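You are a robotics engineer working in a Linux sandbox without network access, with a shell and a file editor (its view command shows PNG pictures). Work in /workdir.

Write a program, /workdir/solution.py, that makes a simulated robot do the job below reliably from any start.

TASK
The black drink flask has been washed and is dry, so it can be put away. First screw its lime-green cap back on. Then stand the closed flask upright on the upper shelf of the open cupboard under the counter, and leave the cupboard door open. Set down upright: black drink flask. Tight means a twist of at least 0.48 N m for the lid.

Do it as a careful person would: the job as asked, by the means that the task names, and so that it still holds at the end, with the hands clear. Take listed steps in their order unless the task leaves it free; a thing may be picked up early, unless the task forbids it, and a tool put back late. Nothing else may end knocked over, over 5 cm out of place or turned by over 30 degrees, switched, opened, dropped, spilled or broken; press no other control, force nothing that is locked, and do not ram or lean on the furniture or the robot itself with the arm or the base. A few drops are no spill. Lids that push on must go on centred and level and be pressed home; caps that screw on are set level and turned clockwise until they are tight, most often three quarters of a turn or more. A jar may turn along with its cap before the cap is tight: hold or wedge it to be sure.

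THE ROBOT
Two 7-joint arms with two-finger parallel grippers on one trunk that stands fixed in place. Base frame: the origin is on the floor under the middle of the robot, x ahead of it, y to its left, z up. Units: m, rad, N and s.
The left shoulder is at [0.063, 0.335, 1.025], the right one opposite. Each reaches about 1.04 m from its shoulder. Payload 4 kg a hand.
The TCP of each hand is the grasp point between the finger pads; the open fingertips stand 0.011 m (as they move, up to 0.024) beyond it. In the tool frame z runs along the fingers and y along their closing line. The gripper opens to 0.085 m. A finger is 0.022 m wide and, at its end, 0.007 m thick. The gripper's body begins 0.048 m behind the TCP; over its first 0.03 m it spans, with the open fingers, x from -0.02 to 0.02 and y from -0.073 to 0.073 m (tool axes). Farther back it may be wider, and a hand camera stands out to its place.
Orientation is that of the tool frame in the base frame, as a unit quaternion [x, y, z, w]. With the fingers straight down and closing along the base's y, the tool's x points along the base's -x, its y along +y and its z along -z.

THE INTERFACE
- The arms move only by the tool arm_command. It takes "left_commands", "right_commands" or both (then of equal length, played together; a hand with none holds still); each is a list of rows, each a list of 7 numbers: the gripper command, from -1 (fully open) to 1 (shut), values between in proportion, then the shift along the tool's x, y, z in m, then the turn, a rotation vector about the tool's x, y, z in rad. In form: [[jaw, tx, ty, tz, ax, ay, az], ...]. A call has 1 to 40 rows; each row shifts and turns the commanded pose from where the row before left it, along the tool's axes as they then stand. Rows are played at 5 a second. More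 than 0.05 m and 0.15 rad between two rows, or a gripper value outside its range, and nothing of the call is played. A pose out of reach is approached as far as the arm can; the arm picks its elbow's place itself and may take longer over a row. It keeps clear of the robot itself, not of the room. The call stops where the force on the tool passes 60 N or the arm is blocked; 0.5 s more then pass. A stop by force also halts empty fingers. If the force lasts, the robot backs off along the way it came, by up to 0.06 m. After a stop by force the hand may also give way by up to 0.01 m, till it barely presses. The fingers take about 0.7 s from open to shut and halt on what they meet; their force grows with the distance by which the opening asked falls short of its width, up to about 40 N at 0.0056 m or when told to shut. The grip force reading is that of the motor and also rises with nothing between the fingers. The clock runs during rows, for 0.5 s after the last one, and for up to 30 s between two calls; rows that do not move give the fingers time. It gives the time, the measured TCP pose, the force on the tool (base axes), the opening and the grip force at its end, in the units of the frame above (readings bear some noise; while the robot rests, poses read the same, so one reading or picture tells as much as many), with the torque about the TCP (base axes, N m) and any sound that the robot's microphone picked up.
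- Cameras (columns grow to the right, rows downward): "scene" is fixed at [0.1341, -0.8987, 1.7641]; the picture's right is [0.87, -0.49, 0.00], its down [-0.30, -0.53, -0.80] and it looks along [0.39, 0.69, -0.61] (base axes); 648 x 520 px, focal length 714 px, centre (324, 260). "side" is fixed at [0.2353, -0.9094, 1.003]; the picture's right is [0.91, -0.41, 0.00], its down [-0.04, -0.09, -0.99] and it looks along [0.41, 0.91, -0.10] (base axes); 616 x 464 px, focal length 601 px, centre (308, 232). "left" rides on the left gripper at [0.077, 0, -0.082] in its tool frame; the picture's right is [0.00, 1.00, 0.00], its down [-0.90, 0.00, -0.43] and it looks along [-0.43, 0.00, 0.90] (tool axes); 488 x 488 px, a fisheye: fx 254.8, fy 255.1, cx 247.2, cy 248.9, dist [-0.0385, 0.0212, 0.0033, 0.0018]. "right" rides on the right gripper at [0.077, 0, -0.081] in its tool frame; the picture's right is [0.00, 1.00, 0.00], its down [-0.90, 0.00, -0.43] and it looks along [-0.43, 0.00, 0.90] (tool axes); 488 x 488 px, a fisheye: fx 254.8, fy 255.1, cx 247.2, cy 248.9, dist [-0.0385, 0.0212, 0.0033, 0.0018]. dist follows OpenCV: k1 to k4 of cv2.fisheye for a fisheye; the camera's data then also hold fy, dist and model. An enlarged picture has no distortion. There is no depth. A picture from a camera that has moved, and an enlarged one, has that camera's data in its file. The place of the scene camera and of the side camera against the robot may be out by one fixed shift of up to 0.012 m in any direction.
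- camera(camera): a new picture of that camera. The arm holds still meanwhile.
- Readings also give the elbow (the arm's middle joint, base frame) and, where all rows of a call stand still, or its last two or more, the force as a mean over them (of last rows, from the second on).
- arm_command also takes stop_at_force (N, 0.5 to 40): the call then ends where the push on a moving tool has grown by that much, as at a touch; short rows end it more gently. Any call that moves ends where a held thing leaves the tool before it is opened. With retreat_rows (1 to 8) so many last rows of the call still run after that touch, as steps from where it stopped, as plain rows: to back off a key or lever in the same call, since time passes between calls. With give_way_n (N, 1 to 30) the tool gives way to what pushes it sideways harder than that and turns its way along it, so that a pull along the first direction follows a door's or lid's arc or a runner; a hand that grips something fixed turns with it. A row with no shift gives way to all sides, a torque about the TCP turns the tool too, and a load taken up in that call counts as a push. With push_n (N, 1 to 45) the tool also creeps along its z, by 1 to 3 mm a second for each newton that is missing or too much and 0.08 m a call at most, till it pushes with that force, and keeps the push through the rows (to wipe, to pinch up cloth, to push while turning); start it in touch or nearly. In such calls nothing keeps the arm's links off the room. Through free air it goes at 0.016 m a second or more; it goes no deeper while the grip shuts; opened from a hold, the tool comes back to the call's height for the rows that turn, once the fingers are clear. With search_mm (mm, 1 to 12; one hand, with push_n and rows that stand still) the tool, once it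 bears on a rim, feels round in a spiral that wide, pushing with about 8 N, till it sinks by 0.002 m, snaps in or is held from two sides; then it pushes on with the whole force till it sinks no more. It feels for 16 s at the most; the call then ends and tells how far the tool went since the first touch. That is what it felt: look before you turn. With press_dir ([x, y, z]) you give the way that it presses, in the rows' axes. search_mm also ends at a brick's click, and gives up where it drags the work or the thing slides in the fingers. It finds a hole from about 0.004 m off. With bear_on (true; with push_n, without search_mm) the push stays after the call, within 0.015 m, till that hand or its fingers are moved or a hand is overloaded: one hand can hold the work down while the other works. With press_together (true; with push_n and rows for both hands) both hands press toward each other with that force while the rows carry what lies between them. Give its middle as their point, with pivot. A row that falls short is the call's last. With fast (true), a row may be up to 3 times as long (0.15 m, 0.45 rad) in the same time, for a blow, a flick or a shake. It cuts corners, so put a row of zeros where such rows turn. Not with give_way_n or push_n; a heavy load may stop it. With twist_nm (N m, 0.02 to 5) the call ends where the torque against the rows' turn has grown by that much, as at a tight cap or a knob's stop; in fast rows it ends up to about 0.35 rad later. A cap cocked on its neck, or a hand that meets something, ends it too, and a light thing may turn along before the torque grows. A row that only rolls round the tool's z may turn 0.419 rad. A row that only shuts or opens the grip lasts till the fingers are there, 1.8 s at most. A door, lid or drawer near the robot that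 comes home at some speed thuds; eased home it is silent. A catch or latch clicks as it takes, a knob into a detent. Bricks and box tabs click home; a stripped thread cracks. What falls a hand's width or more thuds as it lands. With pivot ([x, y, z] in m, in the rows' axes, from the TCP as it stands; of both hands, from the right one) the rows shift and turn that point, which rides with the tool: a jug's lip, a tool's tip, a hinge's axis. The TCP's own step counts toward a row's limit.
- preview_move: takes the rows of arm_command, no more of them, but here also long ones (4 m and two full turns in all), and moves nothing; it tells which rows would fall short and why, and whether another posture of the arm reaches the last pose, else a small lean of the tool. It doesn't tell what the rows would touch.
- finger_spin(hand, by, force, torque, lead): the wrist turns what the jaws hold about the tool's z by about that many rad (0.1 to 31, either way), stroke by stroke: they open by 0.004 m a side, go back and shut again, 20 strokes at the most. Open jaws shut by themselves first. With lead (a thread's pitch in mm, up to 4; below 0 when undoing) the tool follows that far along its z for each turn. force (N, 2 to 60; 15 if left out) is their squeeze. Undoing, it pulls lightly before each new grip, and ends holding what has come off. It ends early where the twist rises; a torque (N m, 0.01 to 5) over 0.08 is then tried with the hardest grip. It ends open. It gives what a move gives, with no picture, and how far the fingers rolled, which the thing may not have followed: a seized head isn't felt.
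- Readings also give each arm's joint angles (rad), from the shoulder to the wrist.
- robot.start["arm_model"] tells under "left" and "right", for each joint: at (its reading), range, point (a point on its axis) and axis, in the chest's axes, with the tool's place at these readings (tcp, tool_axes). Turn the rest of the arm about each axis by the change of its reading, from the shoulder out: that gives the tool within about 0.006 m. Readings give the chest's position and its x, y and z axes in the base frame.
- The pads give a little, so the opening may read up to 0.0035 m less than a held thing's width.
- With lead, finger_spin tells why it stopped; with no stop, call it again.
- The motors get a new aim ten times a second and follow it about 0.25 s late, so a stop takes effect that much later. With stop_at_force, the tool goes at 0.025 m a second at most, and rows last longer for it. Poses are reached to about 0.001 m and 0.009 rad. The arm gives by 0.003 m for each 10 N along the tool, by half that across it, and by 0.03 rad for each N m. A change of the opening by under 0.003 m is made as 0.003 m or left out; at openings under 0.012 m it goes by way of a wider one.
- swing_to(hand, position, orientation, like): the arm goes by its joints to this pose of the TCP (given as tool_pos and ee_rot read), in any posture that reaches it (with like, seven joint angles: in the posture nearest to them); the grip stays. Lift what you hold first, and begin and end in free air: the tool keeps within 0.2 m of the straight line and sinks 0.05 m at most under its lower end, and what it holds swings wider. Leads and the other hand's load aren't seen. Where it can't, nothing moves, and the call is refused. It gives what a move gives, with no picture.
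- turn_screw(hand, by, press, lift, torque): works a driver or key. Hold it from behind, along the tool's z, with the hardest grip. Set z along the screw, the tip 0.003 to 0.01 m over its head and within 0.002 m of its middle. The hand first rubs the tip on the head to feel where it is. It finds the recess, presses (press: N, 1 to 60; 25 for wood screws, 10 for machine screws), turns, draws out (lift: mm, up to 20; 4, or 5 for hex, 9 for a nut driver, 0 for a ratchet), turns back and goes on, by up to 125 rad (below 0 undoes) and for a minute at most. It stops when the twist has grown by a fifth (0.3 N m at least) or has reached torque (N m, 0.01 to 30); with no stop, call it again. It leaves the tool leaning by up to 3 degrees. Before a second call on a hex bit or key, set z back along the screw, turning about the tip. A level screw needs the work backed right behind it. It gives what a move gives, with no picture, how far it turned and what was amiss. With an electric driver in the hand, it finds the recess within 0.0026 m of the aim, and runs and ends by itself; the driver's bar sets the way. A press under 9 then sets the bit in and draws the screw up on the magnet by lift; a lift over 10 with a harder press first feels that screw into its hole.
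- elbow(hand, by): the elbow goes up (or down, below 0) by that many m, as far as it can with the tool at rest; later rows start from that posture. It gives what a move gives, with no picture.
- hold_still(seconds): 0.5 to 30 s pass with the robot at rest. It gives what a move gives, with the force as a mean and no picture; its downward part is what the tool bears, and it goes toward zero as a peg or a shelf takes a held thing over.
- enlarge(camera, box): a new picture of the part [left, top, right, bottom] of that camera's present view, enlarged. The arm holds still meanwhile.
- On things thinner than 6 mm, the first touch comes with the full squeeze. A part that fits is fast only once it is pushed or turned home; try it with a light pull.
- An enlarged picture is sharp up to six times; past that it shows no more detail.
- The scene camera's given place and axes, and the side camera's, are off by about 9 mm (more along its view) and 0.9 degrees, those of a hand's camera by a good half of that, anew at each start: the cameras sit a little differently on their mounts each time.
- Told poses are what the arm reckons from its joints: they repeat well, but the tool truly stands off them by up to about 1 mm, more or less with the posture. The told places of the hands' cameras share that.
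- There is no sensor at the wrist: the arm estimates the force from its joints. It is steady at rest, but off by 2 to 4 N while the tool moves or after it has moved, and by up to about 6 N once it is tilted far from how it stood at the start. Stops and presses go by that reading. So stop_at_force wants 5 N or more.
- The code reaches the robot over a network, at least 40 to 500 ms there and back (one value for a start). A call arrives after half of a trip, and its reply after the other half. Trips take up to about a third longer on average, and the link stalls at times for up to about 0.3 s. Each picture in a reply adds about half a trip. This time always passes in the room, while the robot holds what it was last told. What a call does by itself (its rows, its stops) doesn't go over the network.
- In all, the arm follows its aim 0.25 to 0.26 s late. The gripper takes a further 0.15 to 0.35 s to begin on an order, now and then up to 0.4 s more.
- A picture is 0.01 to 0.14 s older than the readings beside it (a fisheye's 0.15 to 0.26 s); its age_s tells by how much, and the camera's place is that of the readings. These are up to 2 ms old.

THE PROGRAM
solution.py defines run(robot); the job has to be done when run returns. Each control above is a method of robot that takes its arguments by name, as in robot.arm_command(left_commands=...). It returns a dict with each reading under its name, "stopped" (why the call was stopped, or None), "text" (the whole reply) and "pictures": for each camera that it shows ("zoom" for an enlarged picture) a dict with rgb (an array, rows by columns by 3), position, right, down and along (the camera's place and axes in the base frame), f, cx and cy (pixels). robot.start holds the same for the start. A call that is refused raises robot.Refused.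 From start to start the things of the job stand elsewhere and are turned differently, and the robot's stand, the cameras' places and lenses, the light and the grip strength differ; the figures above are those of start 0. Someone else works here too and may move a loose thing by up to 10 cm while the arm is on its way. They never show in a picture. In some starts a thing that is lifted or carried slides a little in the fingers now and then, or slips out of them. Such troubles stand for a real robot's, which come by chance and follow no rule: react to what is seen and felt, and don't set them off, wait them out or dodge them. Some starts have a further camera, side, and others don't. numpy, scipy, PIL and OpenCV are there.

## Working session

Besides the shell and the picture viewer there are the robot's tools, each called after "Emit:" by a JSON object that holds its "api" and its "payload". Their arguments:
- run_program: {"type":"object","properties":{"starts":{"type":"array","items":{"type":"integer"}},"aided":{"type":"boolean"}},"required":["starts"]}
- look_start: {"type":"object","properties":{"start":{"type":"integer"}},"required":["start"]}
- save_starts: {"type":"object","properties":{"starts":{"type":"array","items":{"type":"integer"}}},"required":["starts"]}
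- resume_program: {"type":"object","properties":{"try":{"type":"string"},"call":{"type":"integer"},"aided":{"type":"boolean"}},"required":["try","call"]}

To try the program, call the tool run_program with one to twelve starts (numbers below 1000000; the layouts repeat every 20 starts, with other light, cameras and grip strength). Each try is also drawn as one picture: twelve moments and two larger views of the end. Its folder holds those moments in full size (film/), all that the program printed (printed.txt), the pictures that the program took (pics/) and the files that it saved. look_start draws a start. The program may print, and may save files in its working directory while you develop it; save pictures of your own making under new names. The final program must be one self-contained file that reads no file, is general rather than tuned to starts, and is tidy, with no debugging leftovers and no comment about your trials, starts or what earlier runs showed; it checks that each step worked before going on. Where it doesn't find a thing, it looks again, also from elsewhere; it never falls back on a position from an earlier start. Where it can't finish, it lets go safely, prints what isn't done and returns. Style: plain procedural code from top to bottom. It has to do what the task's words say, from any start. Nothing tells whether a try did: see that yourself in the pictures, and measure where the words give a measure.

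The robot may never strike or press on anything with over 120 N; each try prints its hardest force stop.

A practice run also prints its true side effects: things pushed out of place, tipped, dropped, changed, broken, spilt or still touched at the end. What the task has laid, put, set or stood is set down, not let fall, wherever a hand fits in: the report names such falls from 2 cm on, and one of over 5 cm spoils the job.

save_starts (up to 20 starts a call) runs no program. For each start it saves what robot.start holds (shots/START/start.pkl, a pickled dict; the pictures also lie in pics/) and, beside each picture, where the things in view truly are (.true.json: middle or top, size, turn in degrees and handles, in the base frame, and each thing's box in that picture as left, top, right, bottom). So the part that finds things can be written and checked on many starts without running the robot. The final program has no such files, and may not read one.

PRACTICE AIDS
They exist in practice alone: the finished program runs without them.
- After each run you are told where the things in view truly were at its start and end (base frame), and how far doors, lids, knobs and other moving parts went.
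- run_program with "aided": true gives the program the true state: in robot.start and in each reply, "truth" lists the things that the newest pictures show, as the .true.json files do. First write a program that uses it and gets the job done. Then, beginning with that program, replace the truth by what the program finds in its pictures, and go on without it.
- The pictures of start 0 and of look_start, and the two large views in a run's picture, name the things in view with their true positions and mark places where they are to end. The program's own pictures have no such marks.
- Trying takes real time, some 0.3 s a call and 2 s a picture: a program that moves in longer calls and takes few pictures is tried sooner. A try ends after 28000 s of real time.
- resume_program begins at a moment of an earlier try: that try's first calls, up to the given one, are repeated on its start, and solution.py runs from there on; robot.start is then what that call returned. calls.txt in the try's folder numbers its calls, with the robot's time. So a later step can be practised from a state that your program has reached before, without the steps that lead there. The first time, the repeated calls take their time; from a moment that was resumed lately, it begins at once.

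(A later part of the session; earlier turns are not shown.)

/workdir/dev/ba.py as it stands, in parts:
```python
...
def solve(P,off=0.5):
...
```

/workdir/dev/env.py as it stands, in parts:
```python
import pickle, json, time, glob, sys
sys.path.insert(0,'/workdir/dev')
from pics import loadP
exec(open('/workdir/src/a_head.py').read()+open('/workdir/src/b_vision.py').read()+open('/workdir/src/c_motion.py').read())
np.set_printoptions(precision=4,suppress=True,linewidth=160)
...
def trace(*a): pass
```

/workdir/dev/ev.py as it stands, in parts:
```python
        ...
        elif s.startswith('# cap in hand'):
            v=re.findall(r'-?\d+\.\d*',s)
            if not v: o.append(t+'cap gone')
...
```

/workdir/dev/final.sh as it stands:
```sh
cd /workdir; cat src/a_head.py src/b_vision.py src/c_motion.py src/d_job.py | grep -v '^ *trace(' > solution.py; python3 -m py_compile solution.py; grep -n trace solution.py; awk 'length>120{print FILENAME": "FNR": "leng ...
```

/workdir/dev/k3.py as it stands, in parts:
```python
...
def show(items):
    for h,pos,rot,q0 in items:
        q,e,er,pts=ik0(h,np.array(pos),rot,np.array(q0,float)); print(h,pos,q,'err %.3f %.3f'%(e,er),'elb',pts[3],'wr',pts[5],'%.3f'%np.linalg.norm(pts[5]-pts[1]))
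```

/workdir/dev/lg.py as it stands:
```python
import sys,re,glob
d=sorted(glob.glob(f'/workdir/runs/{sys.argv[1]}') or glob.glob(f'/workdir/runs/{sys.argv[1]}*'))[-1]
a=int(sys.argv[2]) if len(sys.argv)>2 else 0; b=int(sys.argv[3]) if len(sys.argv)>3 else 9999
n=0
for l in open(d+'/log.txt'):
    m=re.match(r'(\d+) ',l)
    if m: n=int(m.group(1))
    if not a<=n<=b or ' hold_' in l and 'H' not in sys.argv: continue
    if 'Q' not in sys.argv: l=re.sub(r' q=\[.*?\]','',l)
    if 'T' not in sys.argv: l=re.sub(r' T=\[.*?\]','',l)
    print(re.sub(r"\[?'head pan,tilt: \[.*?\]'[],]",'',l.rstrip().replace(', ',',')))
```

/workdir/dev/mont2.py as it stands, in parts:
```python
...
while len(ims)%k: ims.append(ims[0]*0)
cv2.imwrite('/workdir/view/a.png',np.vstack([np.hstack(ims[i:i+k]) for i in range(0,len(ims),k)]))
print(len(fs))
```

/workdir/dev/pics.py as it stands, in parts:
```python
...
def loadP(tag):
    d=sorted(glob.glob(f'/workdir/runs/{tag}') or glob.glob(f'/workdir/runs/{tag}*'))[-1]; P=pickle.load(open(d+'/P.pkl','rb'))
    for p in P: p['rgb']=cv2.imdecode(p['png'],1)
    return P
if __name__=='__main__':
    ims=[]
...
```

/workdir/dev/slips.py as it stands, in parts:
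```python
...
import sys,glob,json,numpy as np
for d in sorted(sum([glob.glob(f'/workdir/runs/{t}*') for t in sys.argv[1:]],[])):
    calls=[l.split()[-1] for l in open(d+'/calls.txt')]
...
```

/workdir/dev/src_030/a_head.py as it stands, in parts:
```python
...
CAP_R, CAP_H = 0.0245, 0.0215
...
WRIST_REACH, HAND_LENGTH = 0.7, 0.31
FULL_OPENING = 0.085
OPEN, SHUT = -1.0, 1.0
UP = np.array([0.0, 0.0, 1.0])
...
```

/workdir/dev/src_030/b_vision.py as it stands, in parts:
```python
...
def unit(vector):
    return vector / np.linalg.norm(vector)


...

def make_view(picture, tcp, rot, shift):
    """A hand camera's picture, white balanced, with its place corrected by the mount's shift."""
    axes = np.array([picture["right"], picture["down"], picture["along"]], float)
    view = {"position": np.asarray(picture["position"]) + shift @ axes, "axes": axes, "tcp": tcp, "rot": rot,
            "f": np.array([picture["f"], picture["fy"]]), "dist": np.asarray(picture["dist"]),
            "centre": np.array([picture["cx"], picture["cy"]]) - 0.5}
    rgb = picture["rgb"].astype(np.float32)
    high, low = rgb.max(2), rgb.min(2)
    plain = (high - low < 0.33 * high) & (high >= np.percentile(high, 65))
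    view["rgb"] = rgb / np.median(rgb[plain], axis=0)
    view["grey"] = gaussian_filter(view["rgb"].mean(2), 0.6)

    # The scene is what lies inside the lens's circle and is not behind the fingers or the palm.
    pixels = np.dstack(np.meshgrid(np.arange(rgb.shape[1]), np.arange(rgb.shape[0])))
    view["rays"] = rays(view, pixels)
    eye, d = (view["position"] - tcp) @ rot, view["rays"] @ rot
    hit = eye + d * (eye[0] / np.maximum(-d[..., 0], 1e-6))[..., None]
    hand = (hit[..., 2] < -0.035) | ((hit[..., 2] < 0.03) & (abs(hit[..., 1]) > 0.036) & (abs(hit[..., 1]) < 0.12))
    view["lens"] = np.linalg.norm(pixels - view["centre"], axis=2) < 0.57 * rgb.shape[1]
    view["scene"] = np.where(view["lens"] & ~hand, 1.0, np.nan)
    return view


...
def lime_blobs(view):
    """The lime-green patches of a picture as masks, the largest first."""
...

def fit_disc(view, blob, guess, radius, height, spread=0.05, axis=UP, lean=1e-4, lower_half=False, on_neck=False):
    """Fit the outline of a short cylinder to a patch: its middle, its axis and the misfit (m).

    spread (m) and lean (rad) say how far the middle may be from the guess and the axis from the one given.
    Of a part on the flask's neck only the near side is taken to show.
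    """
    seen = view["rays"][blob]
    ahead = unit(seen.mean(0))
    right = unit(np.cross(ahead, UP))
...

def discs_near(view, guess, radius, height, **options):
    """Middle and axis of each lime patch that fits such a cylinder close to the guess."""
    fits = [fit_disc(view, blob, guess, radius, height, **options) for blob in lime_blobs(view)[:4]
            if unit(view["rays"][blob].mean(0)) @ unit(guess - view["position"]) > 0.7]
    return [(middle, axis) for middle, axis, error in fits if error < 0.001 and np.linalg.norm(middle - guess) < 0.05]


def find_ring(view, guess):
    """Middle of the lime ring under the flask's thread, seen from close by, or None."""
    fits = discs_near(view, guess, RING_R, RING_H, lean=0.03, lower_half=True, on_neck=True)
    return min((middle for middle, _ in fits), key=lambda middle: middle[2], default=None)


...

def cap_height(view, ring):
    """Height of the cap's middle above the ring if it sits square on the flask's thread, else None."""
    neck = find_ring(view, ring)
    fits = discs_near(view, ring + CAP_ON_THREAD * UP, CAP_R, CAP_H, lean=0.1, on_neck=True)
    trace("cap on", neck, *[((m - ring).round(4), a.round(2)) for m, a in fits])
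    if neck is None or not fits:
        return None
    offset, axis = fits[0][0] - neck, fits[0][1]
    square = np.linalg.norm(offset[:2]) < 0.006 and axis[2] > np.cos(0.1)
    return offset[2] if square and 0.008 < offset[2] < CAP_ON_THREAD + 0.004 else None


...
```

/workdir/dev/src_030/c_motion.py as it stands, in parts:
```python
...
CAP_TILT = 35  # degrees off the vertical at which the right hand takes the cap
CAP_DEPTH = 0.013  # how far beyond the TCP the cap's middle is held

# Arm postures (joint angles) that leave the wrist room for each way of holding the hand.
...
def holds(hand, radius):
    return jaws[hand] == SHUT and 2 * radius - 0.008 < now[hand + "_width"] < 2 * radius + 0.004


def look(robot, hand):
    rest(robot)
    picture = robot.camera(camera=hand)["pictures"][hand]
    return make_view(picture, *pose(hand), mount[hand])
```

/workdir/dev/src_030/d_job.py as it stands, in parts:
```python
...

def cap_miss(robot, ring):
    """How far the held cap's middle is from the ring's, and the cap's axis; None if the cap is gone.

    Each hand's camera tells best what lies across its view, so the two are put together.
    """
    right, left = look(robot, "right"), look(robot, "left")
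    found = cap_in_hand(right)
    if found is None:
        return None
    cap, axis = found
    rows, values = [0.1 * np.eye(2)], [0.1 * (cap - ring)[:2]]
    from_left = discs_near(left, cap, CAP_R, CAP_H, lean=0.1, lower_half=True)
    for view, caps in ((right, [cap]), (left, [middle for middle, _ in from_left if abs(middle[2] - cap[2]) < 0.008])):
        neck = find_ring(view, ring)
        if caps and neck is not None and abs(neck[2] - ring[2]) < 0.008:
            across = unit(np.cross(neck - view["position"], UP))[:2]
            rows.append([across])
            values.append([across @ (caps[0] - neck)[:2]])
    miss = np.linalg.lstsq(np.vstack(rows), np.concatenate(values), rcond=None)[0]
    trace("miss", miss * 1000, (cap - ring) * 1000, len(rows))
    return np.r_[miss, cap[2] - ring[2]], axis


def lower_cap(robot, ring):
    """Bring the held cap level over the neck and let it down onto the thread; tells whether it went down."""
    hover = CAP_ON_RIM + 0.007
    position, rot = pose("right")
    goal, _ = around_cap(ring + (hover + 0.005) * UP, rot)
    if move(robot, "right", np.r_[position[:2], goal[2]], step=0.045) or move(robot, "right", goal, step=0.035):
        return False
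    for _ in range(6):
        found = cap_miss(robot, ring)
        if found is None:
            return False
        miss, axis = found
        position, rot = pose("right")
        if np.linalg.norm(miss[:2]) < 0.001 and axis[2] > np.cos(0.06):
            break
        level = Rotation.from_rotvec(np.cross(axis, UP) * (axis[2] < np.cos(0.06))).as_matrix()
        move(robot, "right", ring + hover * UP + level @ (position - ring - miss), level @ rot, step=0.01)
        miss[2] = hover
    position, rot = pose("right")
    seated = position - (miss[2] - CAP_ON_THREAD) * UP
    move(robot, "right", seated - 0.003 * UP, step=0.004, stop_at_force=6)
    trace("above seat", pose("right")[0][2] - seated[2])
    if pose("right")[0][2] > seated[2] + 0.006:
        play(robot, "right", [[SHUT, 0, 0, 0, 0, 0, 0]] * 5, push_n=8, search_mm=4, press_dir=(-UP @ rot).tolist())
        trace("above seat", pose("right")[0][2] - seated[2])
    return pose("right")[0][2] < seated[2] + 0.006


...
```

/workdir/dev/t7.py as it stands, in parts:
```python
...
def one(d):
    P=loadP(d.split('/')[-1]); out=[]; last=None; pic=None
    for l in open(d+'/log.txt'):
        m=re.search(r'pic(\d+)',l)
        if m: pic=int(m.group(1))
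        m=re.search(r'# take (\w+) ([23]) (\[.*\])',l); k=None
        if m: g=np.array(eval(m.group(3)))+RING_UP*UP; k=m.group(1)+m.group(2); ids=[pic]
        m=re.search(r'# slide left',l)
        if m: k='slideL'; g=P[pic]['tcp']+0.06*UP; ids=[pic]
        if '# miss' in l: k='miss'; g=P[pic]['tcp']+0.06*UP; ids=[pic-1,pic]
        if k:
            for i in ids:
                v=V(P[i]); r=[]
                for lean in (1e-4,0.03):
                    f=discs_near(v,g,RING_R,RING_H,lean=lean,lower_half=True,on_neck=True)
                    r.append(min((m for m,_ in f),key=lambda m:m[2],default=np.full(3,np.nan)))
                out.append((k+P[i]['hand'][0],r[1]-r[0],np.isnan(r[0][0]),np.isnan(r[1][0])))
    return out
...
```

```bash
cd /workdir && python3 - <<'E'
p='src/b_vision.py'
s=open(p).read()
a=s.index('def fit_disc('); b=s.index('def discs_near(')
new='''def outline_misfit(view, blob, radius, height, axis=UP, lower_half=False, on_neck=False):
    """A function of a short cylinder's middle and turn: how far (px) its outline lies from the patch's, all round.

    Of a part on the flask's neck only the near side is taken to show.
    """
    seen = view["rays"][blob]
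    ahead = unit(seen.mean(0))
    right = unit(np.cross(ahead, UP))
    angles = np.linspace(np.pi, 2 * np.pi, 17) if lower_half else np.linspace(0, 2 * np.pi, 32, endpoint=False)
    ways = np.outer(np.cos(angles), right) + np.outer(np.sin(angles), np.cross(right, ahead))
    reach = seen @ ways.T / (seen @ ahead)[:, None]
    inner = cv2.erode(view["lens"].astype(np.uint8), np.ones((5, 5)), borderValue=0)[blob] > 0
    whole = inner[reach.argmax(0)]
    turn = np.linspace(0, 2 * np.pi, 90, endpoint=False)
    circle = radius * np.c_[np.cos(turn), np.sin(turn)] @ null_space([axis]).T
    rims = np.vstack([circle - height / 2 * axis, circle + height / 2 * axis])
    if on_neck:
        rims = rims[rims @ np.cross(UP, right) < 0.1 * radius]

    def misfit(p):
        d = p[:3] + Rotation.from_rotvec(p[3:]).apply(rims) - view["position"]
        return ((d @ ways.T / (d @ ahead)[:, None]).max(0) - reach.max(0))[whole] * view["f"][0] - 0.4

    return misfit


def best_fit(misfits, guess, spread, lean):
    """The middle and turn that fit best; spread (m) and lean (rad) say how far they may be from the guess."""
    start = np.r_[guess, np.zeros(3)]
    sigma = np.r_[np.broadcast_to(spread, 3), np.broadcast_to(lean, 3)]
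    return least_squares(lambda p: np.hstack([np.arcsinh(2 * misfit(p)) for misfit in misfits] + [(p - start) / sigma]),
                         start, x_scale=np.minimum(sigma, 0.01), max_nfev=60).x


def fit_disc(view, blob, guess, radius, height, spread=0.05, axis=UP, lean=1e-4, **parts):
    """Fit the outline of a short cylinder to a patch: its middle, its axis and the misfit (m)."""
    misfit = outline_misfit(view, blob, radius, height, axis, **parts)
    p = best_fit([misfit], guess, spread, lean)
    error = np.percentile(abs(misfit(p)), 75) if len(misfit(p)) >= 6 else np.inf
    distance = np.linalg.norm(p[:3] - view["position"])
    return p[:3], Rotation.from_rotvec(p[3:]).apply(axis), error * distance / view["f"][0]


'''
s=s[:a]+new+s[b:]
a=s.index('def cap_height(')
new='''def cap_over_neck(right, left, ring):
    """How far the held cap's middle is from the ring's, and the cap's axis, from both hands' pictures; or None.

    Each camera tells best what lies across its view, so one fit serves both. Each picture is first shifted to
    have the ring at the same place.
    """
    guess = right["tcp"] + CAP_DEPTH * right["rot"][:, 2]
    misfits = []
    for view in (right, left):
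        neck = find_ring(view, ring)
        toward = unit(guess - view["position"])
        blobs = [blob for blob in lime_blobs(view)
                 if blob.sum() > 1500 and unit(view["rays"][blob].mean(0)) @ toward > np.cos(0.25)]
        if neck is None or abs(neck[2] - ring[2]) > 0.008 or not blobs:
            return None
        shifted = dict(view, position=view["position"] + ring - neck)
        misfits.append(outline_misfit(shifted, blobs[0], CAP_R, CAP_H, lower_half=view is left))
    p = best_fit(misfits, guess, 0.02, 0.3)
    trace("fit", [np.percentile(abs(m(p)), [50, 75]).round(2).tolist() for m in misfits], [len(m(p)) for m in misfits])
    return p[:3] - ring, Rotation.from_rotvec(p[3:]).apply(UP)


'''
s=s[:a]+new+s[a:]
open(p,'w').write(s)
E
cat > dev/j1.py <<'E'
import sys,re,glob,numpy as np,cv2
sys.path.insert(0,'/workdir/dev')
from pics import loadP
src=''.join(open('/workdir/src/'+f).read() for f in ('a_head.py','b_vision.py','c_motion.py','d_job.py'))
G={}; exec(src,G); T=[]
G['trace']=lambda *a: T.append(a)
np.set_printoptions(precision=1,suppress=True,floatmode='fixed')
def view(p):
    q=dict(p); q['rgb']=p['rgb']; return G['make_view'](q,p['tcp'],p['rot'],p['mount'])
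from multiprocessing import Pool
def one(d):
    out=[]; tag=d.split('/')[-1]
    L=open(d+'/log.txt').read().split('\n'); P=None; pics=[]; ring=None
    for i,l in enumerate(L):
        m=re.search(r'camera (\w+) pic(\d+)',l)
        if m: pics.append(int(m.group(2)))
        if l.strip().startswith('# miss'):
            P=P or loadP(tag); r,lf=view(P[pics[-2]]),view(P[pics[-1]])
            ring=G['find_ring'](lf,lf['tcp']+0.061*G['UP'])
            if ring is None: out.append(f'{tag} no ring'); continue
            ring[2]=0.961; T.clear()
            f=G['cap_over_neck'](r,lf,ring)
            v=np.array(re.findall(r'-?\d+\.\d*',l),float); old=np.r_[v[:2],v[4]]
            ax=re.findall(r'-?\d+\.\d*',L[i-1])[3:5]
            nx=[x for x in L[i+1:i+3] if 'above seat' in x]
            out.append(f"{tag[:3]}:{tag[9:]:>2} p{pics[-1]} old {old} {ax} new "+('None' if f is None else f"{f[0]*1000} {f[1][:2].round(2).tolist()} {T[-1][1]} {T[-1][2]}")+(' seat %.1f'%(1000*float(nx[0].split()[-1])) if nx else ''))
    return out
if __name__=='__main__':
    ds=[d for t in sys.argv[1:] for d in sorted(glob.glob(f'/workdir/runs/{t}*')) if glob.glob(d+'/P.pkl')]
    for o in Pool(8).map(one,ds):
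        for l in o: print(l.replace("'",'').replace(', ',','))
E
python3 dev/j1.py 030 026 020
```

```text
030:67 p26 old [-1.7 -0.8 42.9] [-0.03,-0.] new [-1.4 -0.7 44.2] [-0.02,-0.01] [[0.44,0.87],[2.58,2.78]] [32,17]
030:67 p28 old [-0.5  0.2 39.4] [-0.03,-0.] new [-1.2  0.2 41.1] [-0.02,-0.01] [[0.45,0.76],[2.34,5.06]] [32,17] seat 0.1
030:79 p46 old [-0.9 -0.7 43.9] [-0.01,-0.01] new [-0.6 -0.7 44.4] [-0.01,-0.01] [[0.23,0.45],[1.9,2.1]] [32,17]
030:79 p48 old [-0.3 -0.3 39.6] [-0.01,-0.01] new [ 0.1 -0.3 39.4] [-0.01,-0.01] [[0.23,0.43],[1.01,1.77]] [32,17] seat 0.4
030:82 p19 old [-1.5 -1.4 42.2] [0.37,0.11] new [-1.9 -0.7 44.2] [0.18,0.04] [[1.03,4.34],[0.29,0.66]] [32,17]
030:82 p21 old [-1.9 -0.4 41.3] [0.09,-0.01] new [-2.0 -0.3 41.4] [-0.15,-0.06] [[0.9,2.43],[0.38,1.03]] [32,17]
030:82 p23 old [-0.4  0.0 41.0] [0.01,-0.01] new [-0.0 -0.2 40.3] [-0.24,-0.05] [[0.76,2.99],[0.44,1.69]] [32,17] seat 21.9
030:82 p25 old [-4.2  0.8 44.0] [0.01,-0.01] new [-4.2  0.5 43.3] [-0.25,-0.05] [[0.68,3.53],[0.16,0.46]] [32,17]
030:82 p27 old [-0.7 -0.5 39.9] [0.02,0.] new [-0.3 -0.4 39.4] [-0.25,-0.05] [[0.62,3.14],[0.81,2.94]] [32,17] seat 22.4
030:82 p29 old [-2.2 -1.8 44.9] [-0.04,-0.02] new [-2.2 -1.6 43.8] [-0.28,-0.07] [[0.61,3.73],[0.24,0.51]] [32,17]
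030:82 p31 old [ 0.3  0.7 41.0] [-0.03,-0.02] new [ 0.8  0.9 40.0] [-0.29,-0.07] [[1.1,2.92],[1.13,4.02]] [32,17] seat 23.6
026:39 p41 old [ 0.1  2.0 44.5] [-0.01,-0.] new [ 0.4  2.0 45.6] [0.0,-0.0] [[0.48,0.81],[0.45,1.07]] [32,17]
026:39 p43 old [ 0.1  0.4 39.4] [-0.01,0.] new [ 0.2  0.4 40.5] [-0.0,0.01] [[0.42,0.63],[0.73,1.13]] [32,17] seat -0.8
026:41 p19 old [-1.9  1.8 44.9] [-0.02,0.] new [-1.6  1.8 44.1] [-0.01,-0.01] [[0.36,0.69],[0.67,0.92]] [32,17]
026:41 p21 old [-0.1 -0.0 39.8] [-0.02,0.] new [ 0.3  0.1 38.8] [-0.01,0.01] [[0.37,0.53],[0.52,1.79]] [32,17] seat 1.1
026:43 p21 old [-0.8 -1.2 44.3] [-0.02,-0.02] new [-0.6 -1.1 44.7] [-0.02,-0.01] [[0.61,0.86],[0.5,1.13]] [32,17]
026:43 p23 old [ 0.2  0.1 39.9] [-0.02,-0.02] new [ 0.4  0.1 40.1] [-0.02,0.0] [[0.59,0.8],[0.75,0.95]] [32,17] seat 0.1
026:44 p28 old [-2.2 -0.8 44.2] [-0.03,-0.01] new [-3.1 -1.0 45.1] [-0.01,-0.02] [[0.63,1.34],[3.03,5.25]] [32,17]
026:44 p30 old [-0.3 -0.3 39.3] [-0.02,-0.01] new [-1.0 -0.5 40.0] [-0.01,-0.01] [[0.5,1.31],[2.75,4.93]] [32,17] seat 1.1
026:45 p20 old [ 0.2 -0.8 43.7] [0.,-0.] new [ 0.7 -0.7 44.9] [0.01,-0.01] [[0.2,0.49],[0.83,2.18]] [32,17] seat -0.6
026:47 p43 old [-1.0  1.2 44.9] [-0.03,0.01] new [-0.7  1.2 45.2] [-0.03,0.0] [[0.22,0.42],[0.57,1.0]] [32,17]
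026:47 p45 old [ 0.9 -0.1 39.6] [-0.03,0.01] new [ 1.1 -0.0 40.3] [-0.03,0.02] [[0.22,0.39],[0.84,1.64]] [32,17] seat 0.7
026:48 p20 old [-1.7 -0.8 45.1] [-0.02,0.] new [-1.2 -0.8 44.6] [-0.01,-0.01] [[0.43,0.74],[1.01,1.55]] [32,17]
026:48 p22 old [-0.6  0.3 39.6] [-0.02,0.] new [-0.4  0.4 39.3] [-0.02,-0.0] [[0.28,0.7],[1.56,2.3]] [32,17] seat 1.2
026:50 p21 old [-1.1 -0.6 44.5] [-0.01,-0.] new [-0.8 -0.5 45.8] [-0.02,-0.02] [[0.54,0.98],[3.11,3.52]] [32,17]
026:50 p23 old [ 0.4 -0.1 39.5] [-0.01,-0.] new [ 0.6  0.0 40.1] [-0.01,-0.01] [[0.5,0.95],[1.1,1.63]] [32,17] seat 0.4
026:51 p19 old [-1.7 -1.7 44.8] [-0.02,0.] new [-1.3 -1.9 44.7] [0.0,-0.01] [[0.5,0.95],[1.48,1.73]] [32,17]
026:51 p21 old [ 0.0  0.1 39.7] [-0.02,-0.] new [ 0.6  0.1 40.4] [-0.01,0.0] [[0.3,0.58],[2.68,3.89]] [32,17] seat 15.4
026:53 p21 old [-4.0 -1.0 43.9] [-0.03,0.] new [-4.0 -1.0 43.8] [-0.03,-0.01] [[0.42,0.63],[1.03,1.92]] [32,17]
026:53 p23 old [ 0.2  0.1 39.6] [-0.03,0.] new [ 0.2  0.1 39.4] [-0.03,0.01] [[0.47,0.85],[0.74,1.27]] [32,17] seat 0.8
026:55 p35 old [-3.4 -0.8 44.2] [-0.,-0.] new [-2.8 -0.9 45.0] [0.02,-0.02] [[0.43,0.84],[2.17,3.21]] [32,17]
026:55 p37 old [-0.2  0.8 39.6] [0.,-0.01] new [ 0.1  0.8 40.2] [0.01,-0.01] [[0.23,0.66],[1.66,2.04]] [32,17] seat 15.6
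026:59 p22 old [-0.9 -0.1 44.7] [-0.02,-0.] new [-0.5 -0.0 44.4] [-0.0,-0.0] [[0.4,0.57],[1.69,2.42]] [32,17] seat 0.5
020:20 p19 old [-2.7 -0.7 43.2] [-0.02,0.] new [-2.7 -0.7 43.4] [-0.01,-0.01] [[0.32,0.65],[1.6,2.0]] [32,17]
020:20 p21 old [ 0.1  0.4 39.8] [-0.02,-0.] new [ 0.1  0.4 40.0] [-0.01,-0.01] [[0.32,0.71],[1.28,2.15]] [32,17] seat 0.8
020:22 p18 old [-1.8 -1.5 45.1] [-0.02,-0.] new [-1.5 -1.5 45.1] [0.0,-0.0] [[0.37,0.71],[1.36,2.59]] [32,17]
020:22 p20 old [ 0.6  0.3 39.4] [-0.01,-0.] new [ 0.8  0.3 40.0] [-0.01,-0.01] [[0.33,0.63],[2.03,2.62]] [32,17] seat 0.4
020:26 p18 old [-2.9  0.5 44.9] [-0.01,0.01] new [-2.6  0.6 44.6] [0.0,-0.03] [[0.58,1.01],[0.66,1.68]] [32,17]
020:26 p20 old [-0.4 -0.4 39.1] [-0.01,0.01] new [-0.2 -0.3 39.1] [-0.02,0.01] [[0.23,0.63],[1.5,1.93]] [32,17] seat 0.5
020:29 p19 old [-3.6 -2.2 43.0] [-0.02,-0.] new [-3.7 -2.2 42.1] [-0.01,-0.01] [[0.47,0.73],[0.72,0.86]] [32,17]
020:29 p21 old [ 0.8 -0.4 39.2] [-0.02,-0.01] new [ 0.1 -0.6 39.2] [-0.02,-0.0] [[0.42,0.81],[1.37,2.99]] [32,17] seat 0.9
020:30 p27 old [-0.7 -1.8 45.0] [-0.03,0.] new [-0.6 -1.8 44.3] [-0.02,-0.0] [[0.38,0.54],[0.39,1.49]] [32,17]
020:30 p29 old [-0.6  0.1 39.5] [-0.03,0.01] new [-0.7  0.1 38.9] [-0.03,0.01] [[0.32,0.46],[1.39,2.27]] [32,17] seat 0.9
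020:31 p25 old [-0.9 -2.7 44.0] [0.01,0.] new [-0.7 -2.7 41.8] [0.01,0.0] [[0.25,0.71],[0.3,0.83]] [32,17]
020:31 p27 old [ 0.5  0.5 39.5] [0.,-0.] new [ 0.2  0.4 38.5] [0.01,-0.0] [[0.34,0.69],[2.73,3.67]] [32,17] seat 1.9
020:32 p20 old [-1.7  0.1 44.8] [-0.,-0.] new [-1.4  0.1 45.3] [0.01,-0.0] [[0.33,0.48],[2.05,2.94]] [32,17]
020:32 p22 old [ 0.0 -0.1 39.4] [0.,-0.] new [ 0.2 -0.0 39.9] [0.01,0.0] [[0.26,0.47],[1.04,1.92]] [32,17] seat 0.1
020:34 p20 old [-1.0 -2.0 44.3] [-0.03,0.] new [-1.0 -1.9 44.8] [-0.01,0.01] [[0.49,0.73],[0.36,0.87]] [32,17]
020:34 p22 old [ 0.2 -0.1 39.8] [-0.03,0.] new [ 0.3  0.0 40.1] [-0.01,0.01] [[0.44,0.84],[0.64,1.31]] [32,17] seat -0.2
020:35 p31 old [-0.9 -2.1 43.5] [-0.02,0.] new [-0.8 -2.2 43.4] [-0.01,0.01] [[0.25,0.44],[0.55,0.96]] [32,17]
020:35 p33 old [ 0.4 -0.0 39.6] [-0.02,0.] new [ 0.6  0.0 39.9] [-0.01,0.01] [[0.31,0.6],[0.68,0.95]] [32,17] seat 0.1
020:36 p20 old [-4.3 -1.9 44.9] [-0.,-0.01] new [-4.2 -1.9 45.1] [0.01,-0.01] [[0.31,0.44],[0.27,0.47]] [32,17]
020:36 p22 old [-0.3 -0.2 39.4] [-0.01,-0.01] new [-0.1 -0.3 40.0] [-0.0,-0.01] [[0.23,0.48],[0.87,1.41]] [32,17] seat 0.1
020:37 p19 old [-2.3 -0.7 44.3] [-0.03,0.01] new [-1.9 -0.5 44.8] [-0.01,-0.02] [[0.7,1.36],[2.23,2.42]] [32,17]
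020:37 p21 old [ 0.4  0.1 39.5] [-0.04,0.01] new [ 0.9  0.4 40.3] [-0.03,-0.0] [[0.6,1.48],[2.05,3.06]] [32,17] seat 0.5
020:38 p27 old [-0.7 -0.2 44.0] [-0.,-0.01] new [-0.4 -0.2 43.9] [0.0,-0.01] [[0.21,0.43],[0.82,0.96]] [32,17] seat -0.0
```

```bash
cd /workdir && cat > dev/j2.py <<'E'
import sys; sys.path.insert(0,'/workdir/dev')
from j1 import *
from scipy.spatial.transform import Rotation
ims=[]
for a in sys.argv[1:]:
    tag,i=a.split(':'); i=int(i); P=loadP(tag); r,lf=view(P[i-1]),view(P[i])
    ring=G['find_ring'](lf,lf['tcp']+0.061*G['UP']); ring[2]=0.961
    miss,ax=G['cap_over_neck'](r,lf,ring)
    col=[]
    for v in (lf,r):
        neck=G['find_ring'](v,ring); c=neck+miss
        im=np.clip(v['rgb']*170,0,255).astype(np.uint8)
        u=G['project'](v,c).astype(int); x0,y0=max(u[0]-80,0),max(u[1]-55,0); S=3
        im=cv2.resize(im,None,fx=S,fy=S,interpolation=cv2.INTER_CUBIC)
        for b in G['lime_blobs'](v)[:3]:
            cs,_=cv2.findContours(cv2.resize(b.astype(np.uint8),None,fx=S,fy=S,interpolation=0),cv2.RETR_LIST,1); cv2.drawContours(im,cs,-1,(255,0,255),1)
        t=np.linspace(0,6.283,60); B=G['null_space']([ax]).T
        for h in (-1,1):
            for q in G['project'](v,c+h*0.01075*ax+0.0245*np.c_[np.cos(t),np.sin(t)]@B): cv2.circle(im,tuple(((q+0.5)*S).astype(int).tolist()),1,(0,255,255),-1)
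        im=im[y0*S:(y0+110)*S,x0*S:(x0+160)*S].copy(); cv2.putText(im,a,(3,16),0,0.55,(255,0,0),1); col.append(im)
    ims.append(np.vstack(col))
cv2.imwrite('/workdir/view/a.png',np.hstack(ims)[...,::-1])
E
python3 dev/j2.py 026_start44:30 030_start67:28 026_start51:21 030_start82:23
```

```text
(no output)
```

View /workdir/view/a.png

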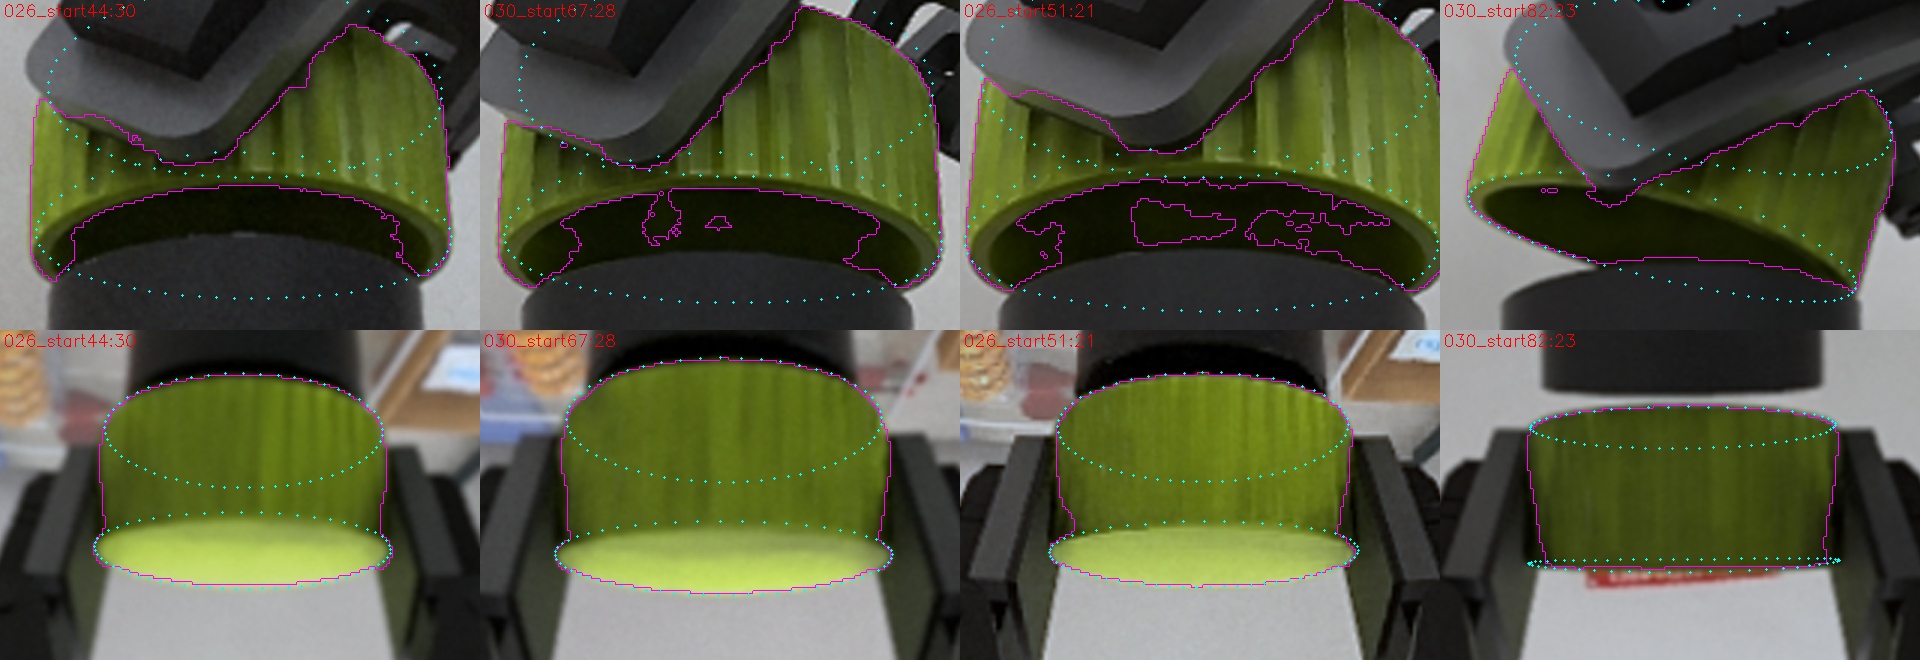

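```bash
cd /workdir && cp dev/src_030/b_vision.py src/b_vision.py && python3 - <<'E'
p='src/b_vision.py'
s=open(p).read()
a=s.index('def cap_height(')
new='''def cap_over_neck(right, left, ring):
    """How far the held cap's middle is from the ring's, and the cap's axis, from both hands' pictures; or None.

    A camera tells well only the shift and the tilt across its view, so the two are put together.
    """
    guess = right["tcp"] + CAP_DEPTH * right["rot"][:, 2]
    ways, amounts = [], []
    for view in (right, left):
        neck = find_ring(view, ring)
        fits = discs_near(view, guess, CAP_R, CAP_H, lean=0.3, lower_half=view is left)
        fits = [(middle, axis) for middle, axis in fits if np.linalg.norm(middle - guess) < 0.02]
        if neck is None or abs(neck[2] - ring[2]) > 0.008 or not fits:
            return None
        middle, axis = fits[0]
        ways.append(unit(np.cross(neck - view["position"], UP)))
        amounts.append([ways[-1] @ (middle - neck), ways[-1] @ axis])
    miss, tilt = np.linalg.solve(np.array(ways)[:, :2], amounts).T
    trace("fit", 0, 0)
    return np.r_[miss, middle[2] - neck[2]], unit(np.r_[tilt, axis[2]])


'''
s=s[:a]+new+s[a:]
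open(p,'w').write(s)
E
python3 dev/j1.py 030 026 020 | sed 's/ 0 0//'
```

```text
030:67 p26 old [-1.7 -0.8 42.9] [-0.03,-0.] new [-1.7 -0.8 42.6] [-0.0,-0.0]
030:67 p28 old [-0.5  0.2 39.4] [-0.03,-0.] new [-0.5  0.2 39.0] [-0.0,0.0] seat 0.1
030:79 p46 old [-0.9 -0.7 43.9] [-0.01,-0.01] new [-0.9 -0.7 43.2] [0.01,-0.0]
030:79 p48 old [-0.3 -0.3 39.6] [-0.01,-0.01] new [-0.2 -0.3 38.7] [0.02,-0.0] seat 0.4
030:82 p19 old [-1.5 -1.4 42.2] [0.37,0.11] new [-1.6 -1.5 44.2] [0.17,0.07]
030:82 p21 old [-1.9 -0.4 41.3] [0.09,-0.01] new [-2.0 -0.4 41.0] [-0.16,-0.06]
030:82 p23 old [-0.4  0.0 41.0] [0.01,-0.01] new [-0.5  0.0 40.4] [-0.21,-0.06] seat 21.9
030:82 p25 old [-4.2  0.8 44.0] [0.01,-0.01] new [-4.3  0.8 43.2] [-0.25,-0.06]
030:82 p27 old [-0.7 -0.5 39.9] [0.02,0.] new [-0.8 -0.5 39.9] [-0.2,-0.04] seat 22.4
030:82 p29 old [-2.2 -1.8 44.9] [-0.04,-0.02] new [-2.3 -1.8 43.9] [-0.27,-0.07]
030:82 p31 old [ 0.3  0.7 41.0] [-0.03,-0.02] new [ 0.2  0.6 41.3] [-0.2,-0.06] seat 23.6
026:39 p41 old [ 0.1  2.0 44.5] [-0.01,-0.] new [ 0.1  2.0 45.2] [0.01,0.0]
026:39 p43 old [ 0.1  0.4 39.4] [-0.01,0.] new [ 0.1  0.4 40.1] [0.02,0.0] seat -0.8
026:41 p19 old [-1.9  1.8 44.9] [-0.02,0.] new [-1.9  1.8 43.6] [0.0,0.01]
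026:41 p21 old [-0.1 -0.0 39.8] [-0.02,0.] new [-0.1 -0.0 38.5] [0.02,0.01] seat 1.1
026:43 p21 old [-0.8 -1.2 44.3] [-0.02,-0.02] new [-0.8 -1.2 44.5] [0.01,-0.01]
026:43 p23 old [ 0.2  0.1 39.9] [-0.02,-0.02] new [ 0.2  0.1 39.9] [0.01,-0.02] seat 0.1
026:44 p28 old [-2.2 -0.8 44.2] [-0.03,-0.01] new [-2.2 -0.8 42.5] [0.02,-0.0]
026:44 p30 old [-0.3 -0.3 39.3] [-0.02,-0.01] new [-0.3 -0.4 37.8] [0.03,-0.0] seat 1.1
026:45 p20 old [ 0.2 -0.8 43.7] [0.,-0.] new [ 0.2 -0.8 44.1] [0.01,-0.0] seat -0.6
026:47 p43 old [-1.0  1.2 44.9] [-0.03,0.01] new [-1.0  1.2 44.8] [-0.02,0.01]
026:47 p45 old [ 0.9 -0.1 39.6] [-0.03,0.01] new [ 0.9 -0.0 39.8] [-0.01,0.01] seat 0.7
026:48 p20 old [-1.7 -0.8 45.1] [-0.02,0.] new [-1.7 -0.9 43.9] [-0.0,0.01]
026:48 p22 old [-0.6  0.3 39.6] [-0.02,0.] new [-0.6  0.3 38.4] [0.01,0.01] seat 1.2
026:50 p21 old [-1.1 -0.6 44.5] [-0.01,-0.] new [-1.1 -0.6 44.0] [0.0,-0.0]
026:50 p23 old [ 0.4 -0.1 39.5] [-0.01,-0.] new [ 0.4 -0.1 39.4] [0.01,-0.0] seat 0.4
026:51 p19 old [-1.7 -1.7 44.8] [-0.02,0.] new [-1.7 -1.8 44.0] [-0.01,0.0]
026:51 p21 old [ 0.0  0.1 39.7] [-0.02,-0.] new [-0.0  0.1 38.9] [-0.01,-0.0] seat 15.4
026:53 p21 old [-4.0 -1.0 43.9] [-0.03,0.] new [-4.0 -1.0 43.0] [-0.01,0.0]
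026:53 p23 old [ 0.2  0.1 39.6] [-0.03,0.] new [ 0.2  0.1 39.2] [0.0,0.0] seat 0.8
026:55 p35 old [-3.4 -0.8 44.2] [-0.,-0.] new [-3.4 -0.8 43.8] [0.01,-0.0]
026:55 p37 old [-0.2  0.8 39.6] [0.,-0.01] new [-0.2  0.8 39.2] [0.03,-0.01] seat 15.6
026:59 p22 old [-0.9 -0.1 44.7] [-0.02,-0.] new [-0.9 -0.1 43.4] [0.0,-0.0] seat 0.5
020:20 p19 old [-2.7 -0.7 43.2] [-0.02,0.] new [-2.9 -0.8 42.6] [0.01,0.0]
020:20 p21 old [ 0.1  0.4 39.8] [-0.02,-0.] new [-0.1  0.4 39.2] [0.01,0.0] seat 0.8
020:22 p18 old [-1.8 -1.5 45.1] [-0.02,-0.] new [-1.9 -1.6 44.1] [-0.01,0.0]
020:22 p20 old [ 0.6  0.3 39.4] [-0.01,-0.] new [ 0.5  0.2 39.0] [0.0,0.0] seat 0.4
020:26 p18 old [-2.9  0.5 44.9] [-0.01,0.01] new [-2.9  0.5 44.0] [-0.01,0.01]
020:26 p20 old [-0.4 -0.4 39.1] [-0.01,0.01] new [-0.4 -0.4 38.4] [0.01,0.01] seat 0.5
020:29 p19 old [-3.6 -2.2 43.0] [-0.02,-0.] new [-3.7 -2.3 41.5] [-0.0,0.0]
020:29 p21 old [ 0.8 -0.4 39.2] [-0.02,-0.01] new [ 0.7 -0.6 38.2] [0.0,-0.0] seat 0.9
020:30 p27 old [-0.7 -1.8 45.0] [-0.03,0.] new [-0.6 -1.8 43.8] [0.01,0.01]
020:30 p29 old [-0.6  0.1 39.5] [-0.03,0.01] new [-0.4  0.1 38.0] [-0.0,0.01] seat 0.9
020:31 p25 old [-0.9 -2.7 44.0] [0.01,0.] new [-0.7 -2.7 41.5] [0.01,0.0]
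020:31 p27 old [ 0.5  0.5 39.5] [0.,-0.] new [ 0.7  0.4 37.1] [0.03,0.0] seat 1.9
020:32 p20 old [-1.7  0.1 44.8] [-0.,-0.] new [-1.9  0.1 44.2] [-0.0,-0.0]
020:32 p22 old [ 0.0 -0.1 39.4] [0.,-0.] new [-0.2 -0.1 39.2] [-0.0,-0.0] seat 0.1
020:34 p20 old [-1.0 -2.0 44.3] [-0.03,0.] new [-1.0 -2.0 44.7] [-0.0,0.01]
020:34 p22 old [ 0.2 -0.1 39.8] [-0.03,0.] new [ 0.3 -0.1 40.1] [0.01,0.01] seat -0.2
020:35 p31 old [-0.9 -2.1 43.5] [-0.02,0.] new [-0.9 -2.2 43.1] [0.0,0.01]
020:35 p33 old [ 0.4 -0.0 39.6] [-0.02,0.] new [ 0.5 -0.0 39.4] [0.0,0.01] seat 0.1
020:36 p20 old [-4.3 -1.9 44.9] [-0.,-0.01] new [-4.3 -2.0 45.0] [0.02,-0.01]
020:36 p22 old [-0.3 -0.2 39.4] [-0.01,-0.01] new [-0.4 -0.3 39.6] [0.01,-0.01] seat 0.1
020:37 p19 old [-2.3 -0.7 44.3] [-0.03,0.01] new [-2.1 -0.7 43.4] [0.0,0.02]
020:37 p21 old [ 0.4  0.1 39.5] [-0.04,0.01] new [ 0.6  0.1 39.0] [0.01,0.02] seat 0.5
020:38 p27 old [-0.7 -0.2 44.0] [-0.,-0.01] new [-0.6 -0.2 43.5] [0.02,-0.01] seat -0.0
```

```bash
cd /workdir && python3 - <<'E'
p='src/b_vision.py'
s=open(p).read()
s=s.replace('''    trace("fit", 0, 0)
''','''    trace("miss", miss * 1000, (middle[2] - neck[2]) * 1000, tilt)
''')
open(p,'w').write(s)
p='src/d_job.py'
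s=open(p).read()
a=s.index('def cap_miss('); b=s.index('def lower_cap(')
s=s[:a]+s[b:]
s=s.replace('''        found = cap_miss(robot, ring)
''','''        found = cap_over_neck(look(robot, "right"), look(robot, "left"), ring) if holds("right", CAP_R) else None
''')
open(p,'w').write(s)
# CAP_DEPTH is needed by the picture code now
p='src/c_motion.py'
s=open(p).read()
line='CAP_DEPTH = 0.013  # how far beyond the TCP the cap\'s middle is held\n'
assert line in s
open(p,'w').write(s.replace(line,''))
p='src/a_head.py'
s=open(p).read()
s=s.replace('FULL_OPENING = 0.085\n','FULL_OPENING = 0.085\n'+line)
open(p,'w').write(s)
E
awk '$1>=66 && $1<=200 {printf "%s:%s:%s ", $1,$2,substr($4,1,3)}' runs/028_start79/calls.txt; echo
python3 dev/mkres.py 030_start82 '
seat_cap(robot, corner, np.r_[foot[:2], COUNTER_Z + RING_UP])
grip(robot, "right", OPEN)
rise(robot, "right", 1.06)
print(cap_height(look(robot, "left"), np.r_[foot[:2], COUNTER_Z + RING_UP]))
'
```

```text
66:80.4:arm 67:81.8:arm 68:84.2:arm 69:85.9:swi 70:86.9:hol 71:87.0:cam 72:88.3:arm 73:89.4:hol 74:89.4:cam 75:90.7:arm 76:91.8:hol 77:91.8:cam 78:93.8:arm 79:94.8:hol 80:94.9:cam 81:96.9:arm 82:98.0:hol 83:98.0:cam 84:101.8:arm 85:103.8:arm 86:104.8:hol 87:104.9:cam 88:107.6:arm 89:108.6:hol 90:108.7:cam 91:110.2:arm 92:111.2:hol 93:111.3:cam 94:113.4:arm 95:114.7:arm 96:117.1:arm 97:119.0:arm 98:121.5:arm 99:123.9:arm 100:126.0:arm 101:130.1:swi 102:131.2:hol 103:131.2:cam 104:132.5:arm 105:133.6:hol 106:133.6:cam 107:134.9:arm 108:135.9:hol 109:136.0:cam 110:137.9:arm 111:138.9:hol 112:139.0:cam 113:140.9:arm 114:141.9:hol 115:142.0:cam 116:144.6:arm 117:146.6:arm 118:147.7:hol 119:147.7:cam 120:149.8:arm 121:150.8:hol 122:150.9:cam 123:152.4:arm 124:153.4:hol 125:153.5:cam 126:156.1:arm 127:157.5:arm 128:159.0:arm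 129:161.9:arm 130:164.3:arm 131:166.6:arm 132:168.8:arm 133:176.0:swi 134:177.1:hol 135:177.1:cam 136:178.4:arm 137:179.5:hol 138:179.6:cam 139:182.4:arm 140:184.3:arm 141:185.4:hol 142:185.4:cam 143:187.3:arm 144:188.4:hol 145:188.5:cam 146:189.9:arm 147:191.0:hol 148:191.1:cam 149:193.3:arm 150:194.8:arm 151:196.5:arm 152:200.4:arm 153:202.1:arm 154:204.4:arm 155:206.2:arm 156:208.8:arm 157:210.7:arm 158:213.3:arm 159:215.6:arm 160:217.6:arm 161:220.9:arm 162:223.1:arm 163:229.6:swi 164:230.6:hol 165:230.7:cam 166:232.0:arm 167:233.1:hol 168:233.1:cam 169:234.4:arm 170:235.5:hol 171:235.5:cam 172:237.5:arm 173:238.6:hol 174:238.6:cam 175:240.5:arm 176:241.6:hol 177:241.7:cam 178:243.9:arm 179:245.9:arm 180:247.0:hol 181:247.0:cam 182:248.9:arm 183:249.9:hol 184:250.0:cam 185:251.5:arm 186:252.6:hol 187:252.6:cam 188:254.9:arm 189:256.3:arm 190:257.3:hol 191:257.4:cam 192:259.7:arm 193:261.2:arm 194:263.6:arm 195:264.9:arm 196:267.3:arm 197:268.5:swi 198:269.5:hol 199:269.6:cam 200:270.9:arm 
```

Emit:
{"api": "resume_program", "payload": {"try": "030_start82", "call": 57}}

```text
start 82: the program ran to its end; ended at 122 s after 23 calls; force stops 0; side effects: flask is still touched; picture: runs/031_start82/film.png
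truly, at the start (base frame, m): black drink bottle middle [0.7, 0.157, 0.866], turned -142.0 degrees; top counter cupboard shelf top [0.939, 0.143, 0.444], turned -90.0 degrees
truly, at the end (base frame, m): black drink bottle middle [0.725, 0.143, 0.867], turned -156.0 degrees; top counter cupboard shelf top [0.939, 0.143, 0.444], turned -90.0 degrees; lid middle [0.726, 0.141, 0.979], turned -90.0 degrees; mooncake middle [0.92, 0.2, 0.766], turned -65.0 degrees; mooncake middle [0.912, 0.05, 0.766], turned -82.0 degrees; clear display tub middle [0.993, 0.118, 0.787], turned -90.0 degrees; mooncake middle [0.975, 0.02, 0.784], turned -90.0 degrees; red-label pastry middle [0.895, -0.095, 0.762], turned -78.0 degrees; mooncake middle [1.001, 0.02, 0.784], turned -90.0 degrees; blue-label pastry middle [0.925, 0.369, 0.766], turned -95.0 degrees; mooncake middle [1.027, 0.02, 0.784], turned -90.0 degrees; mooncake middle [1.05, 0.19, 0.766], turned -105.0 degrees; mooncake middle [1.053, 0.02, 0.784], turned -90.0 degrees; mooncake middle [1.079, 0.02, 0.784], turned -90.0 degrees; orange date cake pack middle [0.9, -0.19, 0.763], turned -10.0 degrees; blue-label pastry middle [1.033, 0.369, 0.766], turned -86.0 degrees
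0.017338258200182644
```

```bash
cd /workdir && python3 dev/lg.py 031_start82 | cut -c1-200; sh dev/final.sh
```

```text
2 camera left pic0
3 arm_c r t=95.2 p=[0.7183,0.1403,1.0179] w=0.0487 g=27.5 F=[-3.6,0.8,0.6]
4 arm_c r t=96.7 p=[0.7184,0.1403,1.0179] w=0.0487 g=27.3 F=[-3.6,0.8,0.5]
6 camera right pic1
8 camera left pic2
   # miss [-1.6649,-1.4204] 44.2365 [0.172,0.0711]
9 arm_c r t=102.9 p=[0.7174,0.1408,1.0122] w=0.0487 g=26.9 F=[-3.7,-0.6,-0.1]
11 camera right pic3
13 camera left pic4
   # miss [-1.0821,0.3386] 40.1012 [0.0301,-0.03]
14 arm_c r t=108.8 p=[0.7187,0.1402,1.0115] w=0.0487 g=27.2 F=[-4.0,-0.9,0.2]
16 camera right pic5
18 camera left pic6
   # miss [0.0077,-0.5676] 39.3726 [0.0286,-0.028]
19 arm_c r t=115.9 p=[0.7192,0.14,0.9901] w=0.0487 g=27.2 F=[-5.1,-2.8,5.1] {'stop_at_force': 6}
   # above seat 0.0003
20 arm_c r t=118.6 p=[0.7192,0.14,0.9902] w=0.0848 g=0.0 F=[-4.5,-0.6,0.6]
21 arm_c r t=120.3 p=[0.7196,0.1397,1.0571] w=0.0848 g=0.1 F=[-5.6,-0.6,-1.3]
23 camera left pic7
   # cap on [0.7261,0.1406,0.9605] (array([ 0.0011,-0.0019, 0.0168]),array([0.,0.,1.]))
929 solution.py
```

```bash
cd /workdir && cat > solution.py <<'E'
def run(robot):
    print(robot.start['stopped'], robot.start['right_width'], robot.start['right_tool_pos'], [l for l in robot.start['text'].split('\n') if 'heard' in l])
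E
```

```text
(no output)
```

Emit:
{"api": "resume_program", "payload": {"try": "028_start79", "call": 96}}

```text
start 79: the program ran to its end; ended at 117 s after 0 calls; force stops 0; side effects: flask is still touched; flask/cap is still touched; picture: runs/032_start79/film.png
truly, at the start (base frame, m): black drink bottle middle [0.739, 0.338, 0.866], turned -69.0 degrees
truly, at the end (base frame, m): black drink bottle middle [0.72, 0.142, 0.867], turned -84.0 degrees; lid middle [0.721, -0.08, 0.799], turned -41.0 degrees; red-label pastry middle [0.895, -0.145, 0.762], turned -78.0 degrees; mooncake middle [0.912, 0.0, 0.766], turned -82.0 degrees; mooncake middle [0.92, 0.15, 0.766], turned -65.0 degrees; orange date cake pack middle [0.9, -0.24, 0.763], turned -10.0 degrees; mooncake middle [0.975, -0.03, 0.784], turned -90.0 degrees; mooncake middle [1.001, -0.03, 0.784], turned -90.0 degrees; blue-label pastry middle [0.925, 0.319, 0.766], turned -95.0 degrees; clear display tub middle [0.993, 0.068, 0.787], turned -90.0 degrees; paper cup middle [0.735, -0.107, 0.5], turned -90.0 degrees; yellow egg cake pack middle [0.9, -0.335, 0.763], turned -160.0 degrees; mooncake middle [1.027, -0.03, 0.784], turned -90.0 degrees; mooncake middle [1.053, -0.03, 0.784], turned -90.0 degrees; mooncake middle [1.05, 0.14, 0.766], turned -105.0 degrees; mooncake middle [1.079, -0.03, 0.784], turned -90.0 degrees
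truly, parts that move: green print button slides from 0 (shut) to 3 (open) mm: -0 at the start, -0 to -0 on the way, -0 at the end
None 0.0492 [0.7124, -0.0812, 0.8119] []
```

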